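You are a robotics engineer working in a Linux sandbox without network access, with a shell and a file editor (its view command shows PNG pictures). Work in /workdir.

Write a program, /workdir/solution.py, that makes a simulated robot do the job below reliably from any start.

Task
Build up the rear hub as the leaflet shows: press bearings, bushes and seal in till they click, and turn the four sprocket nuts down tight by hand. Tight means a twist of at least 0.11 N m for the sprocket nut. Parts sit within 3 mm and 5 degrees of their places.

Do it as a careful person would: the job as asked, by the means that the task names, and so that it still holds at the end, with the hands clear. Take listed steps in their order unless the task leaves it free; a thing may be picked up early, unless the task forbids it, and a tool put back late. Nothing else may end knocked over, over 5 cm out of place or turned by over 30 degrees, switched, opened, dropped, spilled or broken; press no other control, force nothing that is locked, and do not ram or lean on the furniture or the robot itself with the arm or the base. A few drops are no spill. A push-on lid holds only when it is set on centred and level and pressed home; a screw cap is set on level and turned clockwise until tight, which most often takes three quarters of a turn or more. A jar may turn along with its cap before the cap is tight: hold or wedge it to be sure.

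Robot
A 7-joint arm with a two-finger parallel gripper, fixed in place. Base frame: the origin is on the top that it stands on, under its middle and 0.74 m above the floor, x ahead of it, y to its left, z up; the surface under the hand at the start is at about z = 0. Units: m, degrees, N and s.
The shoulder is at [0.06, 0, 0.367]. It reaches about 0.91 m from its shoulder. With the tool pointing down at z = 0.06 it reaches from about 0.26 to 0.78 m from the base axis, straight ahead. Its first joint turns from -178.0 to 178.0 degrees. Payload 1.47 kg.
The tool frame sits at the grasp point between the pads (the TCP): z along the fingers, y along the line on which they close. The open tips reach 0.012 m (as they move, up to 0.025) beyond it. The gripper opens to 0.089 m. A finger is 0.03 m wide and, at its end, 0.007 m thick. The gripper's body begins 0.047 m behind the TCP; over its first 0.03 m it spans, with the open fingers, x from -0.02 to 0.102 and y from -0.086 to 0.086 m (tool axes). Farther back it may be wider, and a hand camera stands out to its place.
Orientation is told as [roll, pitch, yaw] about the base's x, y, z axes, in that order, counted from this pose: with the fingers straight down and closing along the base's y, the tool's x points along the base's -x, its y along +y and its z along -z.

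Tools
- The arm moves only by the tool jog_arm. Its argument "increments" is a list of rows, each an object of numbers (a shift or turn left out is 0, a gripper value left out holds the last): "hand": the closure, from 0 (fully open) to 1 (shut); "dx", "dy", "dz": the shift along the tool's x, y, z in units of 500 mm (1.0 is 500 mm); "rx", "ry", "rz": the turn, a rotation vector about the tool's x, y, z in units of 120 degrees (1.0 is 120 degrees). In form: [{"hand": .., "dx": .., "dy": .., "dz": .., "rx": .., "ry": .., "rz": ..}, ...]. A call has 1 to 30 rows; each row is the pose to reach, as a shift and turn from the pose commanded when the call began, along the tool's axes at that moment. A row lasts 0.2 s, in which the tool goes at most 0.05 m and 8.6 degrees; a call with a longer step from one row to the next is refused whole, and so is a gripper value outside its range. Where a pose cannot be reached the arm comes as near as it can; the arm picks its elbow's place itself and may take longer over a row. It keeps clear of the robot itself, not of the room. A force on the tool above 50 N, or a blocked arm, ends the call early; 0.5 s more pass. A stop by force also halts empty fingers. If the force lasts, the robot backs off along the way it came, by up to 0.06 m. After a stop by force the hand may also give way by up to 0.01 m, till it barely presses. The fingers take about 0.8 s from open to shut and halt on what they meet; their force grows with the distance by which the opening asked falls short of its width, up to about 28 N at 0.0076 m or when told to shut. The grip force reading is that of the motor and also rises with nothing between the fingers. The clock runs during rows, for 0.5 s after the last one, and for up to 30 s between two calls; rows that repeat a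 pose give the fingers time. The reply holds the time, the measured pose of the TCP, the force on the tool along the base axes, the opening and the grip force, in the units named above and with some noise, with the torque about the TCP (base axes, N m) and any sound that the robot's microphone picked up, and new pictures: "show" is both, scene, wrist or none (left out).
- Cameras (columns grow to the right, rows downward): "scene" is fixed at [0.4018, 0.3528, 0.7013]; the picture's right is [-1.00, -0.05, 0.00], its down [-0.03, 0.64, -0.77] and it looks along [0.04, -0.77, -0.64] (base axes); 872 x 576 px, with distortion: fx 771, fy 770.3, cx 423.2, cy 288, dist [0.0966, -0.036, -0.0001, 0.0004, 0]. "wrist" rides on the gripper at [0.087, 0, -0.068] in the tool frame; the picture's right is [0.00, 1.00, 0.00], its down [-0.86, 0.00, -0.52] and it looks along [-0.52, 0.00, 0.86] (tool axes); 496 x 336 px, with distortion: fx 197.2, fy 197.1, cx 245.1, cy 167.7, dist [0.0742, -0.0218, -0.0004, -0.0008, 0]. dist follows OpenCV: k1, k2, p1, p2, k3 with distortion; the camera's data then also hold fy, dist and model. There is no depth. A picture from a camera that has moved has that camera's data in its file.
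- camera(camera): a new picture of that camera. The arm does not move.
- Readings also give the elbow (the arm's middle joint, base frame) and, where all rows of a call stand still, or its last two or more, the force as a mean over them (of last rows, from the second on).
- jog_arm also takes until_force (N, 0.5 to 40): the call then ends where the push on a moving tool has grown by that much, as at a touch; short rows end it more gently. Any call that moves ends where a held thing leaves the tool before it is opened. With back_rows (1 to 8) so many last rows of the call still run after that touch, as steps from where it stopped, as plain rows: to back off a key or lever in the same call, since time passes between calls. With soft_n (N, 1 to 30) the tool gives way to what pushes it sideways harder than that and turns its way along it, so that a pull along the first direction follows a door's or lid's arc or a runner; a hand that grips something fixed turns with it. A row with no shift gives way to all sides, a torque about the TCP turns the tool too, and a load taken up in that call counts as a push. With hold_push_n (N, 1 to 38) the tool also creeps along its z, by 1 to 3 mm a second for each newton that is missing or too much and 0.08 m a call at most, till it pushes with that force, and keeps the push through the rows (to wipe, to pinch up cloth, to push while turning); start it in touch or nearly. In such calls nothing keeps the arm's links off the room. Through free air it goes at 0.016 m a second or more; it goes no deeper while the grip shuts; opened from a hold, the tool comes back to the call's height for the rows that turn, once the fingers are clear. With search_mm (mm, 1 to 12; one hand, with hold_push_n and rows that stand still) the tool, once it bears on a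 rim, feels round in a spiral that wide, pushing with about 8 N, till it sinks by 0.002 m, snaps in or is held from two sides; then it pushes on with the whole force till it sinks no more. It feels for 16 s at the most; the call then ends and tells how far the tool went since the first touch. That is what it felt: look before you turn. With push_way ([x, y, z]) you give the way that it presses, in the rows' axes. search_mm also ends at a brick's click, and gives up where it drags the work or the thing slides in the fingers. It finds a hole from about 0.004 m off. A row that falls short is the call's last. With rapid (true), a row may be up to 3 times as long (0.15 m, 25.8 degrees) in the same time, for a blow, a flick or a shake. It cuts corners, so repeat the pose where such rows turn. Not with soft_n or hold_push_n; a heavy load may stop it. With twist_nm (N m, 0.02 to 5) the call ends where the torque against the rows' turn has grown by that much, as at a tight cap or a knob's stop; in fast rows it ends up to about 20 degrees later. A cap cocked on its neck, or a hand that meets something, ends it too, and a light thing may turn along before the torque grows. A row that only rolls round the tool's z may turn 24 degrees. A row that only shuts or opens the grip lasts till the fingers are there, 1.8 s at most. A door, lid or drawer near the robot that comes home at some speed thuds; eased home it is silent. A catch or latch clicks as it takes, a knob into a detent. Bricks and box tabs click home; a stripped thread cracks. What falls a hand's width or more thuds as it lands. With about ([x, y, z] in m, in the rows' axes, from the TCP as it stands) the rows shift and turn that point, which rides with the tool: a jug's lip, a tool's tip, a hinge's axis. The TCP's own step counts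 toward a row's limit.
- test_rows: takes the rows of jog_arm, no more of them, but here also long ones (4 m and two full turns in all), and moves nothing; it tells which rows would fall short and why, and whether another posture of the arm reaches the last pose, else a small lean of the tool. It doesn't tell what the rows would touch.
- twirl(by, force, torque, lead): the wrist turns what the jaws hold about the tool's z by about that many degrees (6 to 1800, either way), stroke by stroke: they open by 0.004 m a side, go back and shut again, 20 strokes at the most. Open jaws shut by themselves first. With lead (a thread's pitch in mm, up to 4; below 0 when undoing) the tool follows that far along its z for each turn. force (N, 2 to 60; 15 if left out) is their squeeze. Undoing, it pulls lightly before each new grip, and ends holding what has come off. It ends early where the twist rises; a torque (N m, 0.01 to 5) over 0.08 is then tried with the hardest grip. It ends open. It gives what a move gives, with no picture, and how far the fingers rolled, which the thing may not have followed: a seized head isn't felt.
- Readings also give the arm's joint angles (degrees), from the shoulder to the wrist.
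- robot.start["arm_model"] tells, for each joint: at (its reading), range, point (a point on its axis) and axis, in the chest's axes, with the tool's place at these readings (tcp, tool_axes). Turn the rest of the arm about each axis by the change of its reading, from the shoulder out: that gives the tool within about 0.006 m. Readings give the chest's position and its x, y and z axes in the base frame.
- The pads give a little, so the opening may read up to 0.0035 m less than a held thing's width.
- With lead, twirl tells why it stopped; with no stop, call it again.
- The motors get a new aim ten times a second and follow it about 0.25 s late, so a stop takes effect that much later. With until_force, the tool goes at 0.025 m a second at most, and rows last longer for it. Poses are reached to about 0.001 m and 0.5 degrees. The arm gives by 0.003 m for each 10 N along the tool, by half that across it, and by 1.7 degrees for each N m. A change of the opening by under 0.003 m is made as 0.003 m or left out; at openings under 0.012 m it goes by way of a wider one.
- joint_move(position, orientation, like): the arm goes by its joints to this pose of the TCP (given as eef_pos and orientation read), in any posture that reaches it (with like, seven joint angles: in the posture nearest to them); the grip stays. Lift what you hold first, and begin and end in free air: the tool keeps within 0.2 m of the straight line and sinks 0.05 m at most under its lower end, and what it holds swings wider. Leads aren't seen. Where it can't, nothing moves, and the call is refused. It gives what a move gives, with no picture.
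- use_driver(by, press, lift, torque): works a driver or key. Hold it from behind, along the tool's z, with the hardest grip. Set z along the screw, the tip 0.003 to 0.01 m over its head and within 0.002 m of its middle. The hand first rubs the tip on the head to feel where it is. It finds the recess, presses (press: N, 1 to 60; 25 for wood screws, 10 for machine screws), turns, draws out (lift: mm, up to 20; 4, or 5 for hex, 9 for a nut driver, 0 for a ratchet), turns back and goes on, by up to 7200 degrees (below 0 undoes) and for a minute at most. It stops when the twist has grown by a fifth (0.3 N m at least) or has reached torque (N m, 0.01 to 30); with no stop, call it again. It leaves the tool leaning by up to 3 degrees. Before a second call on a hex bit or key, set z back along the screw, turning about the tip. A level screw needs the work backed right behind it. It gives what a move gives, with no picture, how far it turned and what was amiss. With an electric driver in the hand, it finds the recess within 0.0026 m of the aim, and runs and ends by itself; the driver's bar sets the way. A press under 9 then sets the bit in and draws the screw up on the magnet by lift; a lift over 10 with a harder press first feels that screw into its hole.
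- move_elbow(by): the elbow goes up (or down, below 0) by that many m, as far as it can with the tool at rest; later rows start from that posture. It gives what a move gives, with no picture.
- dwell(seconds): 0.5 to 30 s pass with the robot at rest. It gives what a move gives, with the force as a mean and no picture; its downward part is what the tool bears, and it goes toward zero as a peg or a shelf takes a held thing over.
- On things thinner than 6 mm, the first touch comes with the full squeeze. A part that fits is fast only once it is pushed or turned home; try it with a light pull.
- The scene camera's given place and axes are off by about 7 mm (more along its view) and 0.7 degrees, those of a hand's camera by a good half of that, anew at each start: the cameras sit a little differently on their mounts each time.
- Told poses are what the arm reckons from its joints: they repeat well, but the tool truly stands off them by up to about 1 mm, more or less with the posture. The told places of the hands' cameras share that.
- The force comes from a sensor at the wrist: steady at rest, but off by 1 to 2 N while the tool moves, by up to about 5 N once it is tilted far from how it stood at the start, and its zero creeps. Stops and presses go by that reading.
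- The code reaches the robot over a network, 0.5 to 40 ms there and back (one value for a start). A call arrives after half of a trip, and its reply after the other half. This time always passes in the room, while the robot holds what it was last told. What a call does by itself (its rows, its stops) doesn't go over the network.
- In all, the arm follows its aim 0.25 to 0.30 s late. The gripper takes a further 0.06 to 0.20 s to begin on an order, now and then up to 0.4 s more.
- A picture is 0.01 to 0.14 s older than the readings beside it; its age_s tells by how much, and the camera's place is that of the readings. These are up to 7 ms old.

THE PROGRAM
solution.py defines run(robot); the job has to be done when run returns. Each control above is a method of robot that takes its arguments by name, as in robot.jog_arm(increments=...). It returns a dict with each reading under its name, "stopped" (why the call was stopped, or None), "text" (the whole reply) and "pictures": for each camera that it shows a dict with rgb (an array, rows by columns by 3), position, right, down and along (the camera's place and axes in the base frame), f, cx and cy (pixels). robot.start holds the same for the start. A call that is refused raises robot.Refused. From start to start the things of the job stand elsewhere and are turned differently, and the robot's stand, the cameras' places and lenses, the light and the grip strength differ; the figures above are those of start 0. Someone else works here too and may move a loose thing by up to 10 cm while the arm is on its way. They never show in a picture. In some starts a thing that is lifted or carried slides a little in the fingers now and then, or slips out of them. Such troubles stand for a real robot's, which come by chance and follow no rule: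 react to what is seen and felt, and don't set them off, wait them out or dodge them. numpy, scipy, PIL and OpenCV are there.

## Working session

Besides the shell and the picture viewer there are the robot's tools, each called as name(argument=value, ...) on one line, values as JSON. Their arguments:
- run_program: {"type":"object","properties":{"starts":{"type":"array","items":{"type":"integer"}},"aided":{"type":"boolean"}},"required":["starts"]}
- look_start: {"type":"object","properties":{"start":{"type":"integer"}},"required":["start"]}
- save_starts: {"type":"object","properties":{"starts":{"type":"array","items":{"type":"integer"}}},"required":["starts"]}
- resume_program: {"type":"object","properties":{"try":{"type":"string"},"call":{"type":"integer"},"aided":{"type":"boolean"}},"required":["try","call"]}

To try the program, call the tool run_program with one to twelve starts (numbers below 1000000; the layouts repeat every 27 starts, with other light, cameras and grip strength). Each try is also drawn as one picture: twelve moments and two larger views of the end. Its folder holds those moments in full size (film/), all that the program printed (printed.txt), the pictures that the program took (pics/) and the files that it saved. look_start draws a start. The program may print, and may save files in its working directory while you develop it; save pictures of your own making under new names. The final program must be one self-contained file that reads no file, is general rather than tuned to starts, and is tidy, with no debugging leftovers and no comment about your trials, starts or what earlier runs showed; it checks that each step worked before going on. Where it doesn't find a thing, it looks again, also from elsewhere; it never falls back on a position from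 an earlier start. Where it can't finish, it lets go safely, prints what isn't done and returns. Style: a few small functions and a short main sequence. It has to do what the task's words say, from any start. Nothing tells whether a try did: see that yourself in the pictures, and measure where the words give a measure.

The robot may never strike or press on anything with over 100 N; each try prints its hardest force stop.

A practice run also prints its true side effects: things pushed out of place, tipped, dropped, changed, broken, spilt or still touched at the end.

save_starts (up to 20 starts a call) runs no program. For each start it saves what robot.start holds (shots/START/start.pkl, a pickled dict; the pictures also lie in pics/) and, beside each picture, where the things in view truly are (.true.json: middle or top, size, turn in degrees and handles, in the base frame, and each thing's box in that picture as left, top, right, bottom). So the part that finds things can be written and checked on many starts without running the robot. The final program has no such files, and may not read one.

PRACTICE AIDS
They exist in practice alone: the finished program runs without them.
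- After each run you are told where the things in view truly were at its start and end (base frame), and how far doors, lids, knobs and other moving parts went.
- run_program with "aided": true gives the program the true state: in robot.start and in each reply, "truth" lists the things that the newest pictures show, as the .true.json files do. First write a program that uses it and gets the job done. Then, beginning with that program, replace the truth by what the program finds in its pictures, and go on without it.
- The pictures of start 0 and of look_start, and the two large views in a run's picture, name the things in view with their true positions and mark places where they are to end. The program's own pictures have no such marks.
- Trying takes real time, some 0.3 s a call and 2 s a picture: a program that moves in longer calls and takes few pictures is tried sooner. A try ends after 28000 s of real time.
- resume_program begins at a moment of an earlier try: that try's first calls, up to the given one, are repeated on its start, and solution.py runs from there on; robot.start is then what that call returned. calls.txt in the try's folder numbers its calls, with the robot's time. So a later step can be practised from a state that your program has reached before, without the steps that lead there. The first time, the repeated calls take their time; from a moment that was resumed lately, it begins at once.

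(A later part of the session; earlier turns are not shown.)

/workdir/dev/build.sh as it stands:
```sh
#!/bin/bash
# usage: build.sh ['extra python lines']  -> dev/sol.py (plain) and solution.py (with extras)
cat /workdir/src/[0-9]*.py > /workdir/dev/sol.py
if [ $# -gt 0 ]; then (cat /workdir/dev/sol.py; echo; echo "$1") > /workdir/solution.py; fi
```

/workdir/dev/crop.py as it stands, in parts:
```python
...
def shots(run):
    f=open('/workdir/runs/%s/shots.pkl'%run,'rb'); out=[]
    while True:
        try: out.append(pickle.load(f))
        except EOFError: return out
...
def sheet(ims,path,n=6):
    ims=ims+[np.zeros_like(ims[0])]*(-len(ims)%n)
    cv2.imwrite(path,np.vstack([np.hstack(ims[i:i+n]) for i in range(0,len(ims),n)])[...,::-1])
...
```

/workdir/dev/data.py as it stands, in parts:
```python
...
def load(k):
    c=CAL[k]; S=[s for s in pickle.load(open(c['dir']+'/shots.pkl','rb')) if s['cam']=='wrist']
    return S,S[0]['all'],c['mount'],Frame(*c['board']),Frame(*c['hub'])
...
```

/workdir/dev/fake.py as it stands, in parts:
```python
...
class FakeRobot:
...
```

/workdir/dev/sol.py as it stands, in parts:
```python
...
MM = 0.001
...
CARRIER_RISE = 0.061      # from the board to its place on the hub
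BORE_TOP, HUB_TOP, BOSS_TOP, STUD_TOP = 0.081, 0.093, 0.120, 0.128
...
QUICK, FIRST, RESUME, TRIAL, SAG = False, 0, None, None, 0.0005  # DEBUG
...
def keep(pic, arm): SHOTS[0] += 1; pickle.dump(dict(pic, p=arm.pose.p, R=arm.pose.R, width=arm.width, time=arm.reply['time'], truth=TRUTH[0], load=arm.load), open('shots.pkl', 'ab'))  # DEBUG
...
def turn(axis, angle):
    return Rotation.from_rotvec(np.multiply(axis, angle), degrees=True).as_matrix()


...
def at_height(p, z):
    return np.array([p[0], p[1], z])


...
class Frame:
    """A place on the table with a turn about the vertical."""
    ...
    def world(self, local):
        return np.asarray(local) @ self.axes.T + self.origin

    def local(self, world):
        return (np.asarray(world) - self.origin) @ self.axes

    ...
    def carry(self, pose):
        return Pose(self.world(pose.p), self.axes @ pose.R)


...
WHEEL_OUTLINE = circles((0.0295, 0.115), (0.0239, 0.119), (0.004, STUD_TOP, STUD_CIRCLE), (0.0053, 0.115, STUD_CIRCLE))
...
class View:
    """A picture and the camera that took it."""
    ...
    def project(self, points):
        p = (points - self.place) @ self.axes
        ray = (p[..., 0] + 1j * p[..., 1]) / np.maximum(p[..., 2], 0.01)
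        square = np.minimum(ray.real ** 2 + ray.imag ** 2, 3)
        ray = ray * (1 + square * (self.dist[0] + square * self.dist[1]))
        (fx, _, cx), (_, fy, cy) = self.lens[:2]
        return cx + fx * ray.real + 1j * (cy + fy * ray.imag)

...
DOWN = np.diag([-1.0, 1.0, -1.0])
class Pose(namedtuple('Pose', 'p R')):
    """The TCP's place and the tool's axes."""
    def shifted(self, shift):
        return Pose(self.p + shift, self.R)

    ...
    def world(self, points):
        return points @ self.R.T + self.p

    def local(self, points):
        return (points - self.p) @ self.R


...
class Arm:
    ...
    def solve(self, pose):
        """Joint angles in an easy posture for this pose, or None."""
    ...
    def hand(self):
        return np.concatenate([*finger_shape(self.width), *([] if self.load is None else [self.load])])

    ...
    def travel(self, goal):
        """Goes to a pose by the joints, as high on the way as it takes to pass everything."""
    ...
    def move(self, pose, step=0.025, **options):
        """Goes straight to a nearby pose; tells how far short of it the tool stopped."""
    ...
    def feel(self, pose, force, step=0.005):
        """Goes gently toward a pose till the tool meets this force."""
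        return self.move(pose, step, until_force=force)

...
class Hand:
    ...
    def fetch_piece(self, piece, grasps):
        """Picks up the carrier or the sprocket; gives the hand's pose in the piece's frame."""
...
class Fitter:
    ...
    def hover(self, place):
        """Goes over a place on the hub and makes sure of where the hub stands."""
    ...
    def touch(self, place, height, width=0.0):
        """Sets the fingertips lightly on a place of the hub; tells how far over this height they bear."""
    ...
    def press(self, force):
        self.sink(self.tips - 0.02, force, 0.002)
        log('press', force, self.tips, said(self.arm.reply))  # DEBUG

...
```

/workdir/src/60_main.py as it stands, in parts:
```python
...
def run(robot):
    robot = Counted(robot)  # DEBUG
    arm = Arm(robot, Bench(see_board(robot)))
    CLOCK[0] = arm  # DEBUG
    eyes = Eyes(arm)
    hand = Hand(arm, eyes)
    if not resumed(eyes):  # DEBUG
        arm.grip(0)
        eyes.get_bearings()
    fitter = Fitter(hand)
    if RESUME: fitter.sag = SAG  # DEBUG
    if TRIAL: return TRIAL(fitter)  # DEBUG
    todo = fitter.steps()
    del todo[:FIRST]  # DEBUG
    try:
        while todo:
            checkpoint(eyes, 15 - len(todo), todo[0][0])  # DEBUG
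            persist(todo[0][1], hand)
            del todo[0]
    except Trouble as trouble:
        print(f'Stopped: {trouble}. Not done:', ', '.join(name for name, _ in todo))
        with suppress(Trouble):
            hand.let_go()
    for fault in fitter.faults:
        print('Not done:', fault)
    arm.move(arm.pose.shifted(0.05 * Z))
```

View /workdir/dev/o.png

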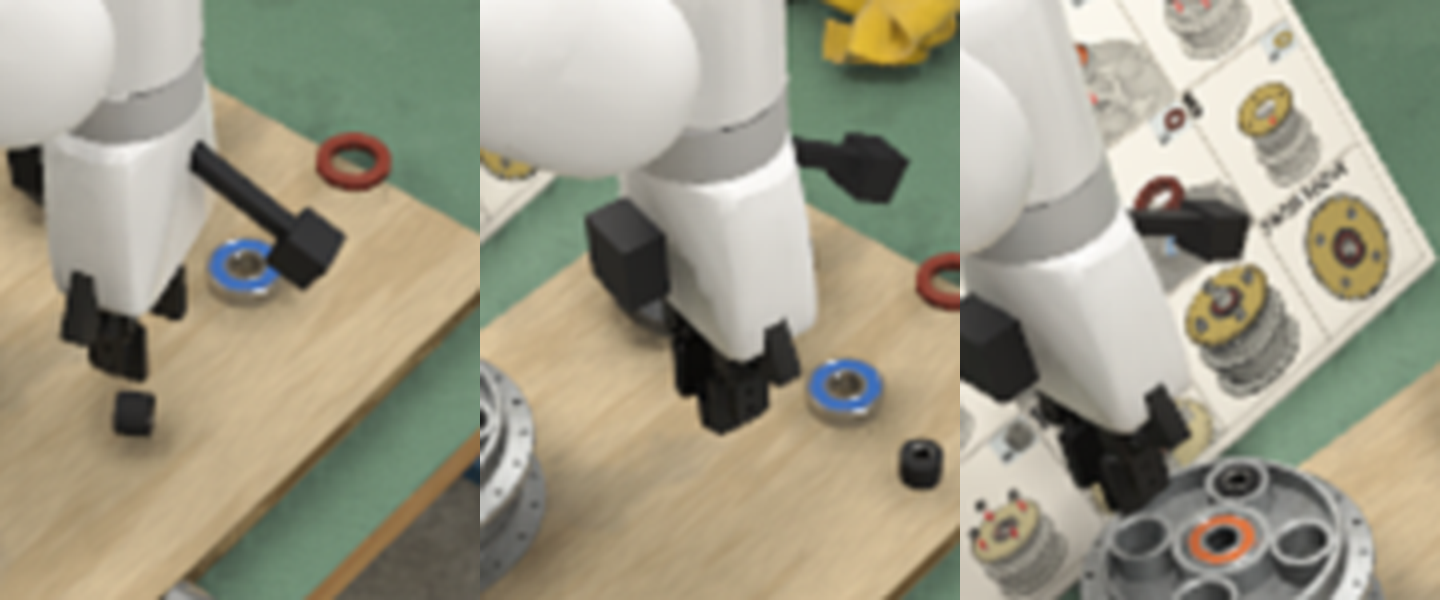

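```bash
cd /workdir/dev; cat > t_box.py <<'E'
from fake import *
import itertools
ims=[]; L=[]
for k in range(40):
    s=FakeRobot(k).start; v=View(s['pictures']['scene'])
    P=Pose(np.array(s['eef_pos']),Rotation.from_euler('xyz',s['orientation'],degrees=True).as_matrix()@DOWN)
    e=P.local(v.place); px=v.project(P.world(np.array([0,0,-0.08])))
    if 60<px.real<810 and 30<px.imag<500: L.append((abs(e[0])/np.linalg.norm(e[:2]),k,v,P,px,e))
L.sort(key=lambda t:t[0]); print([(round(a,2),k,e.round(2)) for a,k,_,_,_,e in L])
for a,k,v,P,px,e in L[:4]:
    Zm=4; x0,y0=int(px.real)-80,int(px.imag)-80
    im=cv2.warpAffine(np.uint8(v.rgb),np.float32([[Zm,0,-x0*Zm],[0,Zm,-y0*Zm]]),(640,640),flags=cv2.INTER_CUBIC); im=np.uint8(255*(im/255)**.7)
    def box(lo,hi,col):
        C=np.array(list(itertools.product(*zip(lo,hi)))); q=(v.project(P.world(C))-x0-1j*y0)*Zm
        for i in range(8):
            for j in (1,2,4):
                if i&j==0: cv2.line(im,(int(q[i].real),int(q[i].imag)),(int(q[i|j].real),int(q[i|j].imag)),col,1)
    box((-.062,-.02,-.125),(-.034,.02,-.08),(255,0,0)); box((.072,-.016,-.097),(.104,.016,-.057),(0,255,0)); box((-.02,-.038,-.077),(.02,.038,-.047),(0,0,255))
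    ims.append(im)
cv2.imwrite('o.png',np.vstack([np.hstack(ims[:2]),np.hstack(ims[2:])])[...,::-1])
E
python t_box.py
```

```text
[(np.float64(0.14), 25, array([ 0.11, -0.73, -0.39])), (np.float64(0.16), 11, array([ 0.09, -0.6 , -0.5 ])), (np.float64(0.19), 0, array([-0.12,  0.63, -0.34])), (np.float64(0.41), 26, array([ 0.19, -0.42, -0.38])), (np.float64(0.43), 6, array([-0.27, -0.58, -0.9 ])), (np.float64(0.47), 12, array([ 0.29, -0.55, -0.52])), (np.float64(0.57), 19, array([-0.43, -0.62, -0.46])), (np.float64(0.63), 23, array([ 0.39, -0.48, -0.49])), (np.float64(0.65), 14, array([ 0.54, -0.64, -0.26])), (np.float64(0.65), 5, array([ 0.48, -0.56, -0.45])), (np.float64(0.66), 28, array([-0.62, -0.71, -0.42])), (np.float64(0.73), 1, array([-0.58, -0.55, -0.51])), (np.float64(0.85), 34, array([ 0.62,  0.38, -0.34])), (np.float64(0.88), 16, array([ 0.65, -0.34, -0.47])), (np.float64(0.89), 2, array([-0.6 , -0.31, -0.37])), (np.float64(0.93), 21, array([-0.72,  0.28, -0.43])), (np.float64(0.95), 15, array([ 0.89,  0.28, -0.23])), (np.float64(0.97), 7, array([ 0.55,  0.14, -0.27])), (np.float64(0.97), 8, array([ 0.59,  0.15, -0.41])), (np.float64(0.97), 22, array([ 0.6 , -0.15, -0.48])), (np.float64(0.98), 13, array([ 0.9 ,  0.17, -0.69])), (np.float64(0.98), 33, array([ 0.56, -0.11, -0.52])), (np.float64(0.99), 30, array([-0.71,  0.08, -0.43])), (np.float64(0.99), 10, array([ 0.9 , -0.1 , -0.79])), (np.float64(0.99), 36, array([ 0.83, -0.1 , -0.3 ])), (np.float64(1.0), 27, array([-1.4 ,  0.08, -0.54])), (np.float64(1.0), 17, array([ 0.76,  0.04, -0.52])), (np.float64(1.0), 24, array([ 0.64,  0.01, -0.34])), (np.float64(1.0), 4, array([ 0.83,  0.  , -0.41])), (np.float64(1.0), 9, array([ 1.15,  0.  , -0.46]))]
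```

View /workdir/dev/o.png

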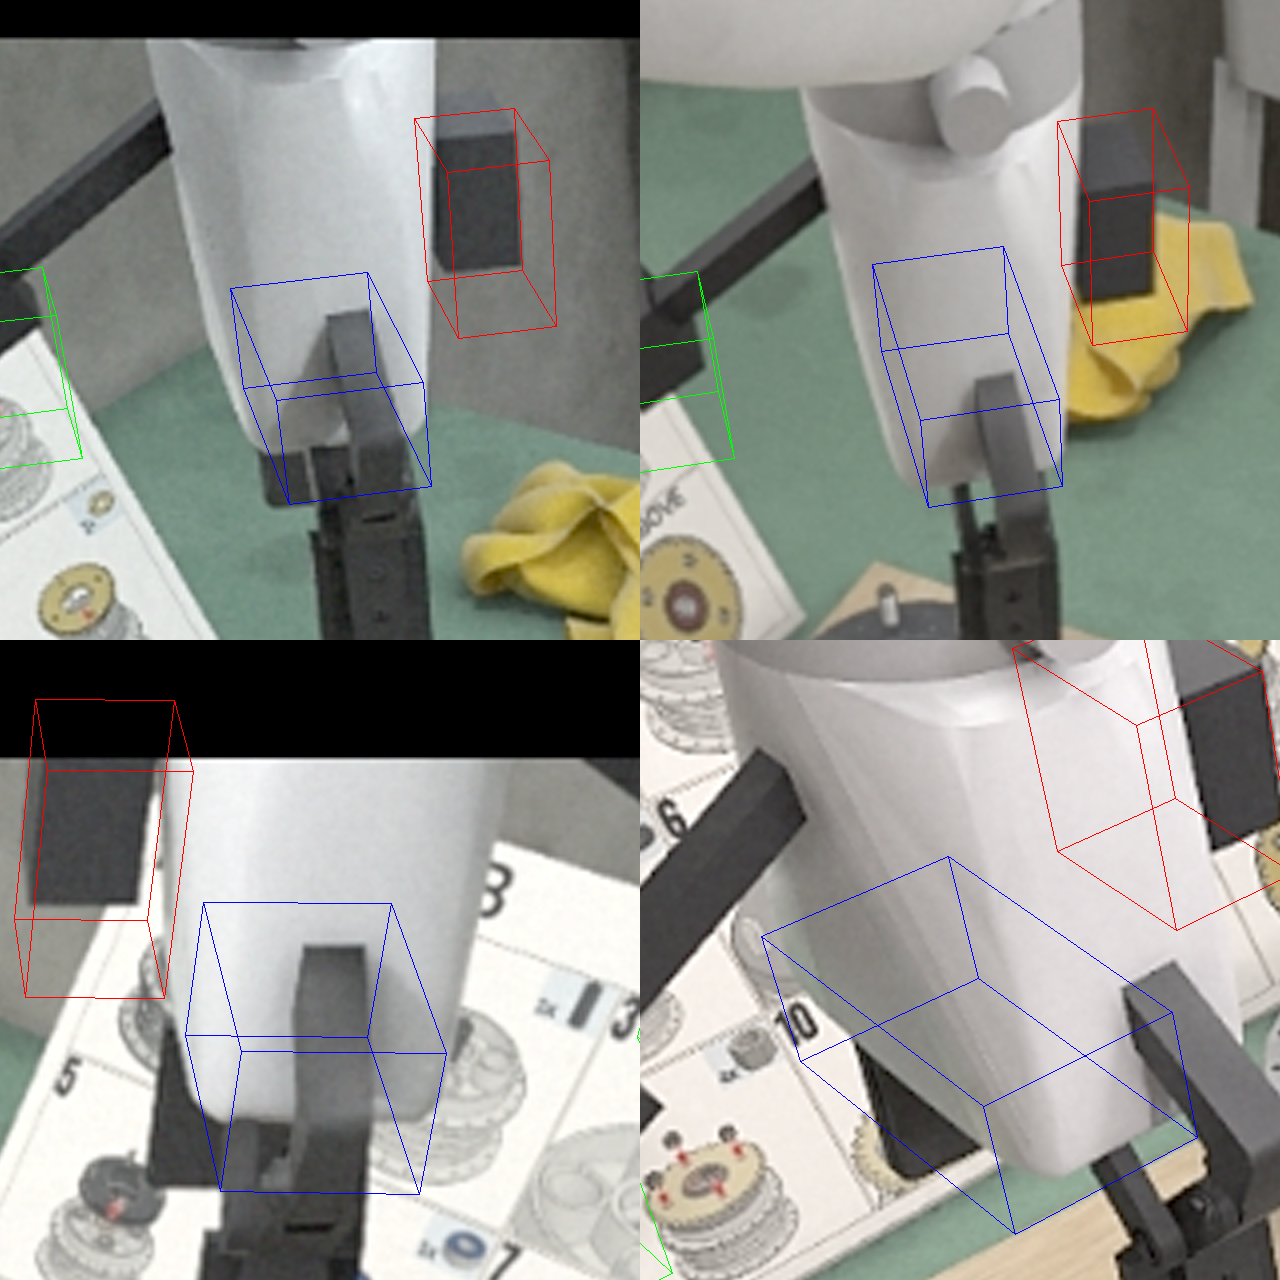

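```bash
cd /workdir/dev; cat > t_wheel.py <<'E'
from crop import *
def state(run,n): return pickle.load(open('/workdir/runs/%s/state%d.pkl'%(run,n),'rb'))
if __name__=='__main__':
  ims=[]
  for run,ts in (('023_start0',(484.1,971.8,973.1)),('023_start17',(1097.6,)),('023_start9',(1058.1,1238.8))):
    mount,board,pieces,parts=state(run,10); hub=Frame(*pieces[0][1])
    for s in shots(run):
        if any(abs(s['time']-t)<0.15 for t in ts):
            v=View(s,mount); c=v.project(at_height(hub.origin,.12)); Zm=2.2; x0,y0=c.real-110,c.imag-110
            im=cv2.warpAffine(np.uint8(v.rgb),np.float32([[Zm,0,-x0*Zm],[0,Zm,-y0*Zm]]),(484,484),flags=cv2.INTER_CUBIC)
            for q in (v.project(hub.world(WHEEL_OUTLINE[0]))-x0-1j*y0)*Zm: cv2.circle(im,(int(q.real),int(q.imag)),1,(0,255,0),-1)
            ims.append(im)
  sheet(ims,'o.png',3)
E
python t_wheel.py
```

```text
(no output)
```

View /workdir/dev/o.png

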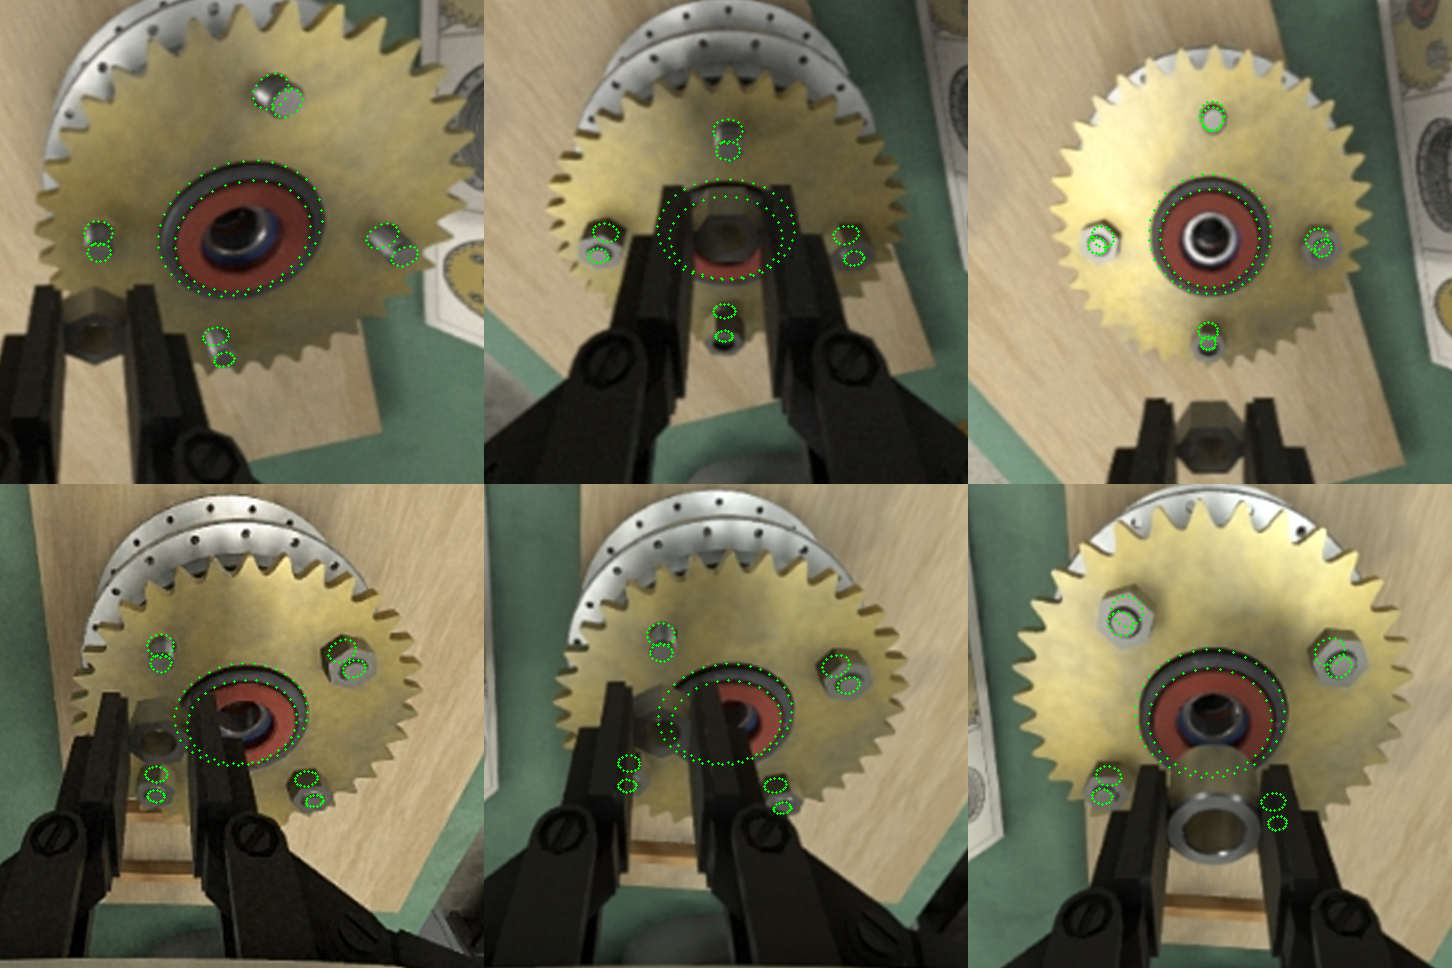

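```bash
cd /workdir; cat > dev/tr5.py <<'E'
RESUME='023_start8';FIRST=6;SAG=-0.0002
def TRIAL(f):
    arm,eyes=f.arm,f.eyes
    def tell(tag):
        r=arm.robot.camera(camera='wrist'); keep(r['pictures']['wrist'],arm)
        print(tag,(arm.pose.p-seat.p)*1e3,arm.reply['force'],arm.reply['moment'],arm.reply.get('heard'),[(t['name'][-7:],t['centre'],t['tilt'],t['yaw']) for t in r['truth'] if 'carrier' == t['name'][-7:] or 'rear hub' in t['name'] or 'bush' in t['name']])
    piece=f.hand.bench.carrier
    arm.grip(0.06); f.hover(0*Z)
    grip=f.hand.fetch_piece(piece,carrier_grasps)
    x,y,yaw=f.hub.frame.pose
    poses=[Frame(x,y,yaw+q).carry(grip).shifted((CARRIER_RISE+f.sag)*Z) for q in range(0,360,90)]
    poses=[p for p in poses if all(arm.solve(p.shifted(z*Z)) is not None for z in (0,.04))]
    seat=min(poses,key=lambda p:np.abs(arm.solve(p)[[2,4,6]]).sum())
    arm.travel(seat.shifted(.04*Z)); tell('above')
    arm.feel(seat.shifted(-0.006*Z),10); tell('felt')
    arm.grip(arm.width+0.009); tell('released')
    f.hub.bulk=f.hub.bulk+[(0.065,0.11),(0.057,0.135)]
    print(f.touch(0.026*X,BOSS_TOP)); tell('touched')
    f.press(15); tell('pressed')
E
dev/build.sh "$(cat dev/tr5.py)"
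```

```text
(no output)
```

resume_program(try="023_start8", call=254, aided=true)

```text
start 8: the program crashed; ended at 400 s after 0 calls; force stops 0; side effects: none; picture: runs/024_start8/film.png
truly, at the start (base frame, m): rear hub middle [0.479, -0.222, 0.056], turned -46.0 degrees; dark spacer tube middle [0.476, -0.454, 0.043], turned 53.0 degrees; sprocket carrier middle [0.651, -0.361, 0.043], turned -46.0 degrees; short axle collar middle [0.345, -0.344, 0.03], turned -19.0 degrees; gold chain sprocket middle [0.329, -0.068, 0.035], turned -46.0 degrees; orange wheel bearing middle [0.468, -0.371, 0.024], turned 43.0 degrees; rubber drive bush middle [0.4, -0.394, 0.028], turned 92.0 degrees; rubber drive bush middle [0.391, -0.506, 0.012], turned -92.0 degrees; rubber drive bush middle [0.448, -0.549, 0.01], turned -82.0 degrees; rubber drive bush middle [0.591, -0.614, 0.01], turned 68.0 degrees; blue carrier bearing middle [0.547, -0.434, 0.025], turned -46.0 degrees; brown dust seal middle [0.613, -0.483, 0.022], turned 70.0 degrees; sprocket nut middle [0.163, -0.186, 0.024], turned -55.0 degrees; sprocket nut middle [0.211, -0.179, 0.024], turned -46.0 degrees; sprocket nut middle [0.213, -0.237, 0.024], turned 78.0 degrees; sprocket nut middle [0.285, -0.309, 0.024], turned -170.0 degrees
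truly, at the end (base frame, m): rear hub middle [0.479, -0.222, 0.056], turned -46.0 degrees; dark spacer tube middle [0.48, -0.222, 0.055], turned 79.0 degrees; sprocket carrier middle [0.651, -0.361, 0.043], turned -46.0 degrees; short axle collar middle [0.346, -0.344, 0.03], turned -19.0 degrees; gold chain sprocket middle [0.329, -0.068, 0.035], turned -46.0 degrees; orange wheel bearing middle [0.479, -0.222, 0.087], turned 56.0 degrees; rubber drive bush middle [0.48, -0.179, 0.085], turned 117.0 degrees; rubber drive bush middle [0.479, -0.265, 0.085], turned -106.0 degrees; rubber drive bush middle [0.522, -0.222, 0.085], turned 145.0 degrees; rubber drive bush middle [0.436, -0.221, 0.085], turned 86.0 degrees; blue carrier bearing middle [0.548, -0.435, 0.025], turned -46.0 degrees; brown dust seal middle [0.613, -0.483, 0.022], turned 70.0 degrees; sprocket nut middle [0.163, -0.186, 0.024], turned -55.0 degrees; sprocket nut middle [0.211, -0.179, 0.024], turned -46.0 degrees; sprocket nut middle [0.213, -0.237, 0.024], turned 78.0 degrees; sprocket nut middle [0.285, -0.309, 0.024], turned -170.0 degrees
Traceback (most recent call last):
  File "solution.py", line 1590, in run
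    arm = Arm(robot, Bench(see_board(robot)))
                           ~~~~~~~~~^^^^^^^
  File "solution.py", line 1566, in see_board
    picture = robot.start['pictures']['scene']
              ~~~~~~~~~~~~~~~~~~~~~~~^^^^^^^^^
KeyError: 'scene'
```

```bash
cd /workdir; sed -i 's/^    robot = Counted(robot)  # DEBUG/    robot = Counted(robot)  # DEBUG\n    if RESUME: globals()["see_board"] = lambda r: Frame(0, 0, 0)  # DEBUG/' src/60_main.py; dev/build.sh "$(cat dev/tr5.py)"
```

```text
(no output)
```

resume_program(try="023_start8", call=254, aided=true)

```text
start 8: the program ran to its end; ended at 430 s after 23 calls; force stops 0; side effects: none; picture: runs/025_start8/film.png
truly, at the start (base frame, m): rear hub middle [0.479, -0.222, 0.056], turned -46.0 degrees; dark spacer tube middle [0.476, -0.454, 0.043], turned 53.0 degrees; sprocket carrier middle [0.651, -0.361, 0.043], turned -46.0 degrees; short axle collar middle [0.345, -0.344, 0.03], turned -19.0 degrees; gold chain sprocket middle [0.329, -0.068, 0.035], turned -46.0 degrees; orange wheel bearing middle [0.468, -0.371, 0.024], turned 43.0 degrees; rubber drive bush middle [0.4, -0.394, 0.028], turned 92.0 degrees; rubber drive bush middle [0.391, -0.506, 0.012], turned -92.0 degrees; rubber drive bush middle [0.448, -0.549, 0.01], turned -82.0 degrees; rubber drive bush middle [0.591, -0.614, 0.01], turned 68.0 degrees; blue carrier bearing middle [0.547, -0.434, 0.025], turned -46.0 degrees; brown dust seal middle [0.613, -0.483, 0.022], turned 70.0 degrees; sprocket nut middle [0.163, -0.186, 0.024], turned -55.0 degrees; sprocket nut middle [0.211, -0.179, 0.024], turned -46.0 degrees; sprocket nut middle [0.213, -0.237, 0.024], turned 78.0 degrees; sprocket nut middle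 [0.285, -0.309, 0.024], turned -170.0 degrees
truly, at the end (base frame, m): rear hub middle [0.479, -0.222, 0.056], turned -46.0 degrees; sprocket carrier middle [0.479, -0.222, 0.104], turned -46.0 degrees; short axle collar middle [0.346, -0.344, 0.03], turned -19.0 degrees; gold chain sprocket middle [0.329, -0.068, 0.035], turned -46.0 degrees; orange wheel bearing middle [0.479, -0.222, 0.087], turned 56.0 degrees; blue carrier bearing middle [0.548, -0.435, 0.025], turned -46.0 degrees; brown dust seal middle [0.613, -0.483, 0.022], turned 70.0 degrees; sprocket nut middle [0.163, -0.186, 0.024], turned -55.0 degrees; sprocket nut middle [0.211, -0.179, 0.024], turned -46.0 degrees; sprocket nut middle [0.213, -0.237, 0.024], turned 78.0 degrees; sprocket nut middle [0.285, -0.309, 0.024], turned -170.0 degrees; hub parts board middle [0.443, -0.257, 0.016], turned -46.0 degrees; hub leaflet middle [0.671, -0.082, 0.133], turned -46.0 degrees
above [-0.4957  0.183  40.    ] [-0.2, 0.2, -5.5] [-0.03, -0.04, 0.01] None [('ear hub', [0.479, -0.222, 0.056], 0, -46.0), ('carrier', [0.479, -0.221, 0.144], 0, -46.0), ('ve bush', [0.48, -0.179, 0.085], 0, 117.0), ('ve bush', [0.479, -0.265, 0.085], 0, -106.0), ('ve bush', [0.522, -0.222, 0.085], 0, 145.0), ('ve bush', [0.436, -0.221, 0.085], 0, 86.0)]
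felt [-0.2957  0.083   0.2   ] [0.2, 0.0, -4.8] [-0.02, -0.05, 0.02] None [('ear hub', [0.479, -0.222, 0.056], 0, -46.0), ('carrier', [0.479, -0.221, 0.104], 0, -46.0), ('ve bush', [0.48, -0.179, 0.085], 0, 117.0), ('ve bush', [0.479, -0.265, 0.085], 0, -106.0), ('ve bush', [0.522, -0.222, 0.085], 0, 145.0), ('ve bush', [0.436, -0.221, 0.085], 0, 86.0)]
released [-0.0957 -0.317   0.4   ] [-0.5, -0.2, -0.3] [0.02, -0.08, 0.0] None [('ear hub', [0.479, -0.222, 0.056], 0, -46.0), ('carrier', [0.479, -0.222, 0.104], 0, -46.0), ('ve bush', [0.48, -0.179, 0.085], 0, 117.0), ('ve bush', [0.479, -0.265, 0.085], 0, -106.0), ('ve bush', [0.522, -0.222, 0.085], 0, 145.0), ('ve bush', [0.436, -0.221, 0.085], 0, 86.0)]
-0.0007751324272912141
touched [18.6043 18.383  11.2   ] [-0.3, 0.5, -0.1] [-0.07, -0.05, 0.01] None [('ear hub', [0.479, -0.222, 0.056], 0, -46.0), ('carrier', [0.479, -0.222, 0.104], 0, -46.0), ('ve bush', [0.48, -0.179, 0.085], 0, 117.0), ('ve bush', [0.479, -0.265, 0.085], 0, -106.0), ('ve bush', [0.522, -0.222, 0.085], 0, 145.0), ('ve bush', [0.436, -0.221, 0.085], 0, 86.0)]
pressed [19.0043 18.183  11.1   ] [0.1, 0.1, 0.6] [-0.01, 0.02, 0.01] None [('ear hub', [0.479, -0.222, 0.056], 0, -46.0), ('carrier', [0.479, -0.222, 0.104], 0, -46.0), ('ve bush', [0.48, -0.179, 0.085], 0, 117.0), ('ve bush', [0.479, -0.265, 0.085], 0, -106.0), ('ve bush', [0.522, -0.222, 0.085], 0, 145.0), ('ve bush', [0.436, -0.221, 0.085], 0, 86.0)]
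```

```bash
cd /workdir; cat > dev/tr5.py <<'E'
RESUME='023_start8';FIRST=6;SAG=-0.0002
def TRIAL(f):
    arm,eyes=f.arm,f.eyes
    def tell(tag):
        r=arm.robot.camera(camera='wrist')
        print(tag,((arm.pose.p-seat.p)*1e3).round(1),arm.reply['force'],arm.reply.get('heard'),[(t['centre'],t['tilt'],t['yaw']) for t in r['truth'] if 'carrier' == t['name'][-7:] or 'rear hub' in t['name']])
    piece=f.hand.bench.carrier
    arm.grip(0.06); f.hover(0*Z)
    grip=f.hand.fetch_piece(piece,carrier_grasps)
    x,y,yaw=f.hub.frame.pose
    poses=[Frame(x,y,yaw+q).carry(grip).shifted((CARRIER_RISE+f.sag)*Z) for q in range(0,360,90)]
    poses=[p for p in poses if all(arm.solve(p.shifted(z*Z)) is not None for z in (0,.04))]
    seat=min(poses,key=lambda p:np.abs(arm.solve(p)[[2,4,6]]).sum())
    arm.travel(seat.shifted(.04*Z)); arm.load=None
    for dx,dy,dyaw,fast in ((0,.7,0,1),(0,1.2,0,1),(1.2,0,0,1),(0,0,1.2,1),(0,1.2,0,0),(-1.5,0,0,0),(0,-2.2,0,0)):
        S=Pose(seat.p+np.array([dx,dy,0])*MM,turn(Z,dyaw)@seat.R)
        arm.move(S.shifted(.025*Z))
        if fast: arm.feel(S.shifted(-0.006*Z),10)
        else: arm.feel(S.shifted(-0.004*Z),3,0.001)
        tell('felt %s'%((dx,dy,dyaw,fast),))
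        if arm.pose.p[2]<seat.p[2]+0.009:
            arm.grip(0.067); tell('  released')
            arm.feel(seat,5); arm.grip(0); tell('  gripped')
        arm.move(arm.aim.shifted(.025*Z),step=0.005)
        if arm.reply.get('heard'): print('  lifted',arm.reply['heard'])
E
dev/build.sh "$(cat dev/tr5.py)"
```

```text
(no output)
```

resume_program(try="023_start8", call=254, aided=true)

```text
start 8: the program ran to its end; ended at 468 s after 59 calls; force stops 0; side effects: hub carrier is still touched; picture: runs/026_start8/film.png
truly, at the start (base frame, m): rear hub middle [0.479, -0.222, 0.056], turned -46.0 degrees; dark spacer tube middle [0.476, -0.454, 0.043], turned 53.0 degrees; sprocket carrier middle [0.651, -0.361, 0.043], turned -46.0 degrees; short axle collar middle [0.345, -0.344, 0.03], turned -19.0 degrees; gold chain sprocket middle [0.329, -0.068, 0.035], turned -46.0 degrees; orange wheel bearing middle [0.468, -0.371, 0.024], turned 43.0 degrees; rubber drive bush middle [0.4, -0.394, 0.028], turned 92.0 degrees; rubber drive bush middle [0.391, -0.506, 0.012], turned -92.0 degrees; rubber drive bush middle [0.448, -0.549, 0.01], turned -82.0 degrees; rubber drive bush middle [0.591, -0.614, 0.01], turned 68.0 degrees; blue carrier bearing middle [0.547, -0.434, 0.025], turned -46.0 degrees; brown dust seal middle [0.613, -0.483, 0.022], turned 70.0 degrees; sprocket nut middle [0.163, -0.186, 0.024], turned -55.0 degrees; sprocket nut middle [0.211, -0.179, 0.024], turned -46.0 degrees; sprocket nut middle [0.213, -0.237, 0.024], turned 78.0 degrees; sprocket nut middle [0.285, -0.309, 0.024], turned -170.0 degrees
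truly, at the end (base frame, m): rear hub middle [0.479, -0.222, 0.056], turned -46.0 degrees; sprocket carrier middle [0.479, -0.225, 0.143], turned -46.0 degrees; short axle collar middle [0.346, -0.344, 0.03], turned -19.0 degrees; gold chain sprocket middle [0.329, -0.068, 0.035], turned -46.0 degrees; rubber drive bush middle [0.48, -0.179, 0.086], turned 121.0 degrees; rubber drive bush middle [0.479, -0.265, 0.085], turned -106.0 degrees; rubber drive bush middle [0.522, -0.222, 0.085], turned 145.0 degrees; rubber drive bush middle [0.436, -0.222, 0.086], turned 88.0 degrees; blue carrier bearing middle [0.548, -0.435, 0.025], turned -46.0 degrees; brown dust seal middle [0.613, -0.483, 0.022], turned 70.0 degrees; sprocket nut middle [0.163, -0.186, 0.024], turned -55.0 degrees; sprocket nut middle [0.211, -0.179, 0.024], turned -46.0 degrees; sprocket nut middle [0.213, -0.237, 0.024], turned 78.0 degrees; sprocket nut middle [0.285, -0.309, 0.024], turned -170.0 degrees; hub parts board middle [0.443, -0.257, 0.016], turned -46.0 degrees; hub leaflet middle [0.671, -0.082, 0.133], turned -46.0 degrees
felt (0, 0.7, 0, 1) [-0.1  0.3  0.3] [0.2, -0.4, -4.8] None [([0.479, -0.222, 0.056], 0, -46.0), ([0.479, -0.221, 0.104], 0, -46.0)]
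  released [-0.1  0.3  0.3] [-0.2, 0.1, 0.0] None [([0.479, -0.222, 0.056], 0, -46.0), ([0.479, -0.221, 0.104], 0, -46.0)]
  gripped [-0.1  0.3  0.3] [-0.1, 0.1, 0.1] None [([0.479, -0.222, 0.056], 0, -46.0), ([0.479, -0.221, 0.104], 0, -46.0)]
felt (0, 1.2, 0, 1) [0.1 0.2 0.4] [-0.6, -1.0, -4.6] None [([0.479, -0.222, 0.056], 0, -46.0), ([0.479, -0.221, 0.104], 0, -46.0)]
  released [0.1 1.3 0.3] [-0.3, 0.0, 0.1] None [([0.479, -0.222, 0.056], 0, -46.0), ([0.479, -0.221, 0.104], 0, -46.0)]
  gripped [-0.7  0.7  0.6] [-2.1, -1.3, 2.3] None [([0.479, -0.222, 0.056], 0, -46.0), ([0.479, -0.222, 0.104], 0, -46.0)]
  lifted pop, pop
felt (1.2, 0, 0, 1) [0.3 0.6 1.5] [-0.3, -2.1, -4.9] None [([0.479, -0.222, 0.056], 0, -46.0), ([0.48, -0.221, 0.105], 1, -46.0)]
  released [0.9 1.4 1.7] [-0.3, 0.0, -0.2] None [([0.479, -0.222, 0.056], 0, -46.0), ([0.48, -0.221, 0.104], 1, -46.0)]
  gripped [-0.1  0.1  0.3] [-0.6, -2.6, -0.1] None [([0.479, -0.222, 0.056], 0, -46.0), ([0.48, -0.221, 0.104], 1, -46.0)]
felt (0, 0, 1.2, 1) [-0.4  1.8  9.9] [-2.1, 1.2, -5.1] None [([0.479, -0.222, 0.056], 0, -46.0), ([0.48, -0.221, 0.114], 4, -45.0)]
felt (0, 1.2, 0, 0) [ 0.4  0.3 11.8] [-0.1, 0.2, -5.4] None [([0.479, -0.222, 0.056], 0, -46.0), ([0.48, -0.222, 0.116], 0, -46.0)]
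felt (-1.5, 0, 0, 0) [-0.4  0.4  1.3] [1.6, -0.2, -5.8] None [([0.479, -0.222, 0.056], 0, -46.0), ([0.479, -0.222, 0.105], 0, -46.0)]
  released [-1.5 -0.   1.5] [0.3, 0.1, -0.2] None [([0.479, -0.222, 0.056], 0, -46.0), ([0.479, -0.222, 0.104], 1, -46.0)]
  gripped [-0.2  0.1  0.4] [-0.2, 0.5, 0.2] None [([0.479, -0.222, 0.056], 0, -46.0), ([0.48, -0.222, 0.104], 1, -46.0)]
felt (0, -2.2, 0, 0) [-1.1 -1.7 13.8] [0.3, 0.4, -5.3] None [([0.479, -0.222, 0.056], 0, -46.0), ([0.479, -0.224, 0.118], 0, -46.0)]
```

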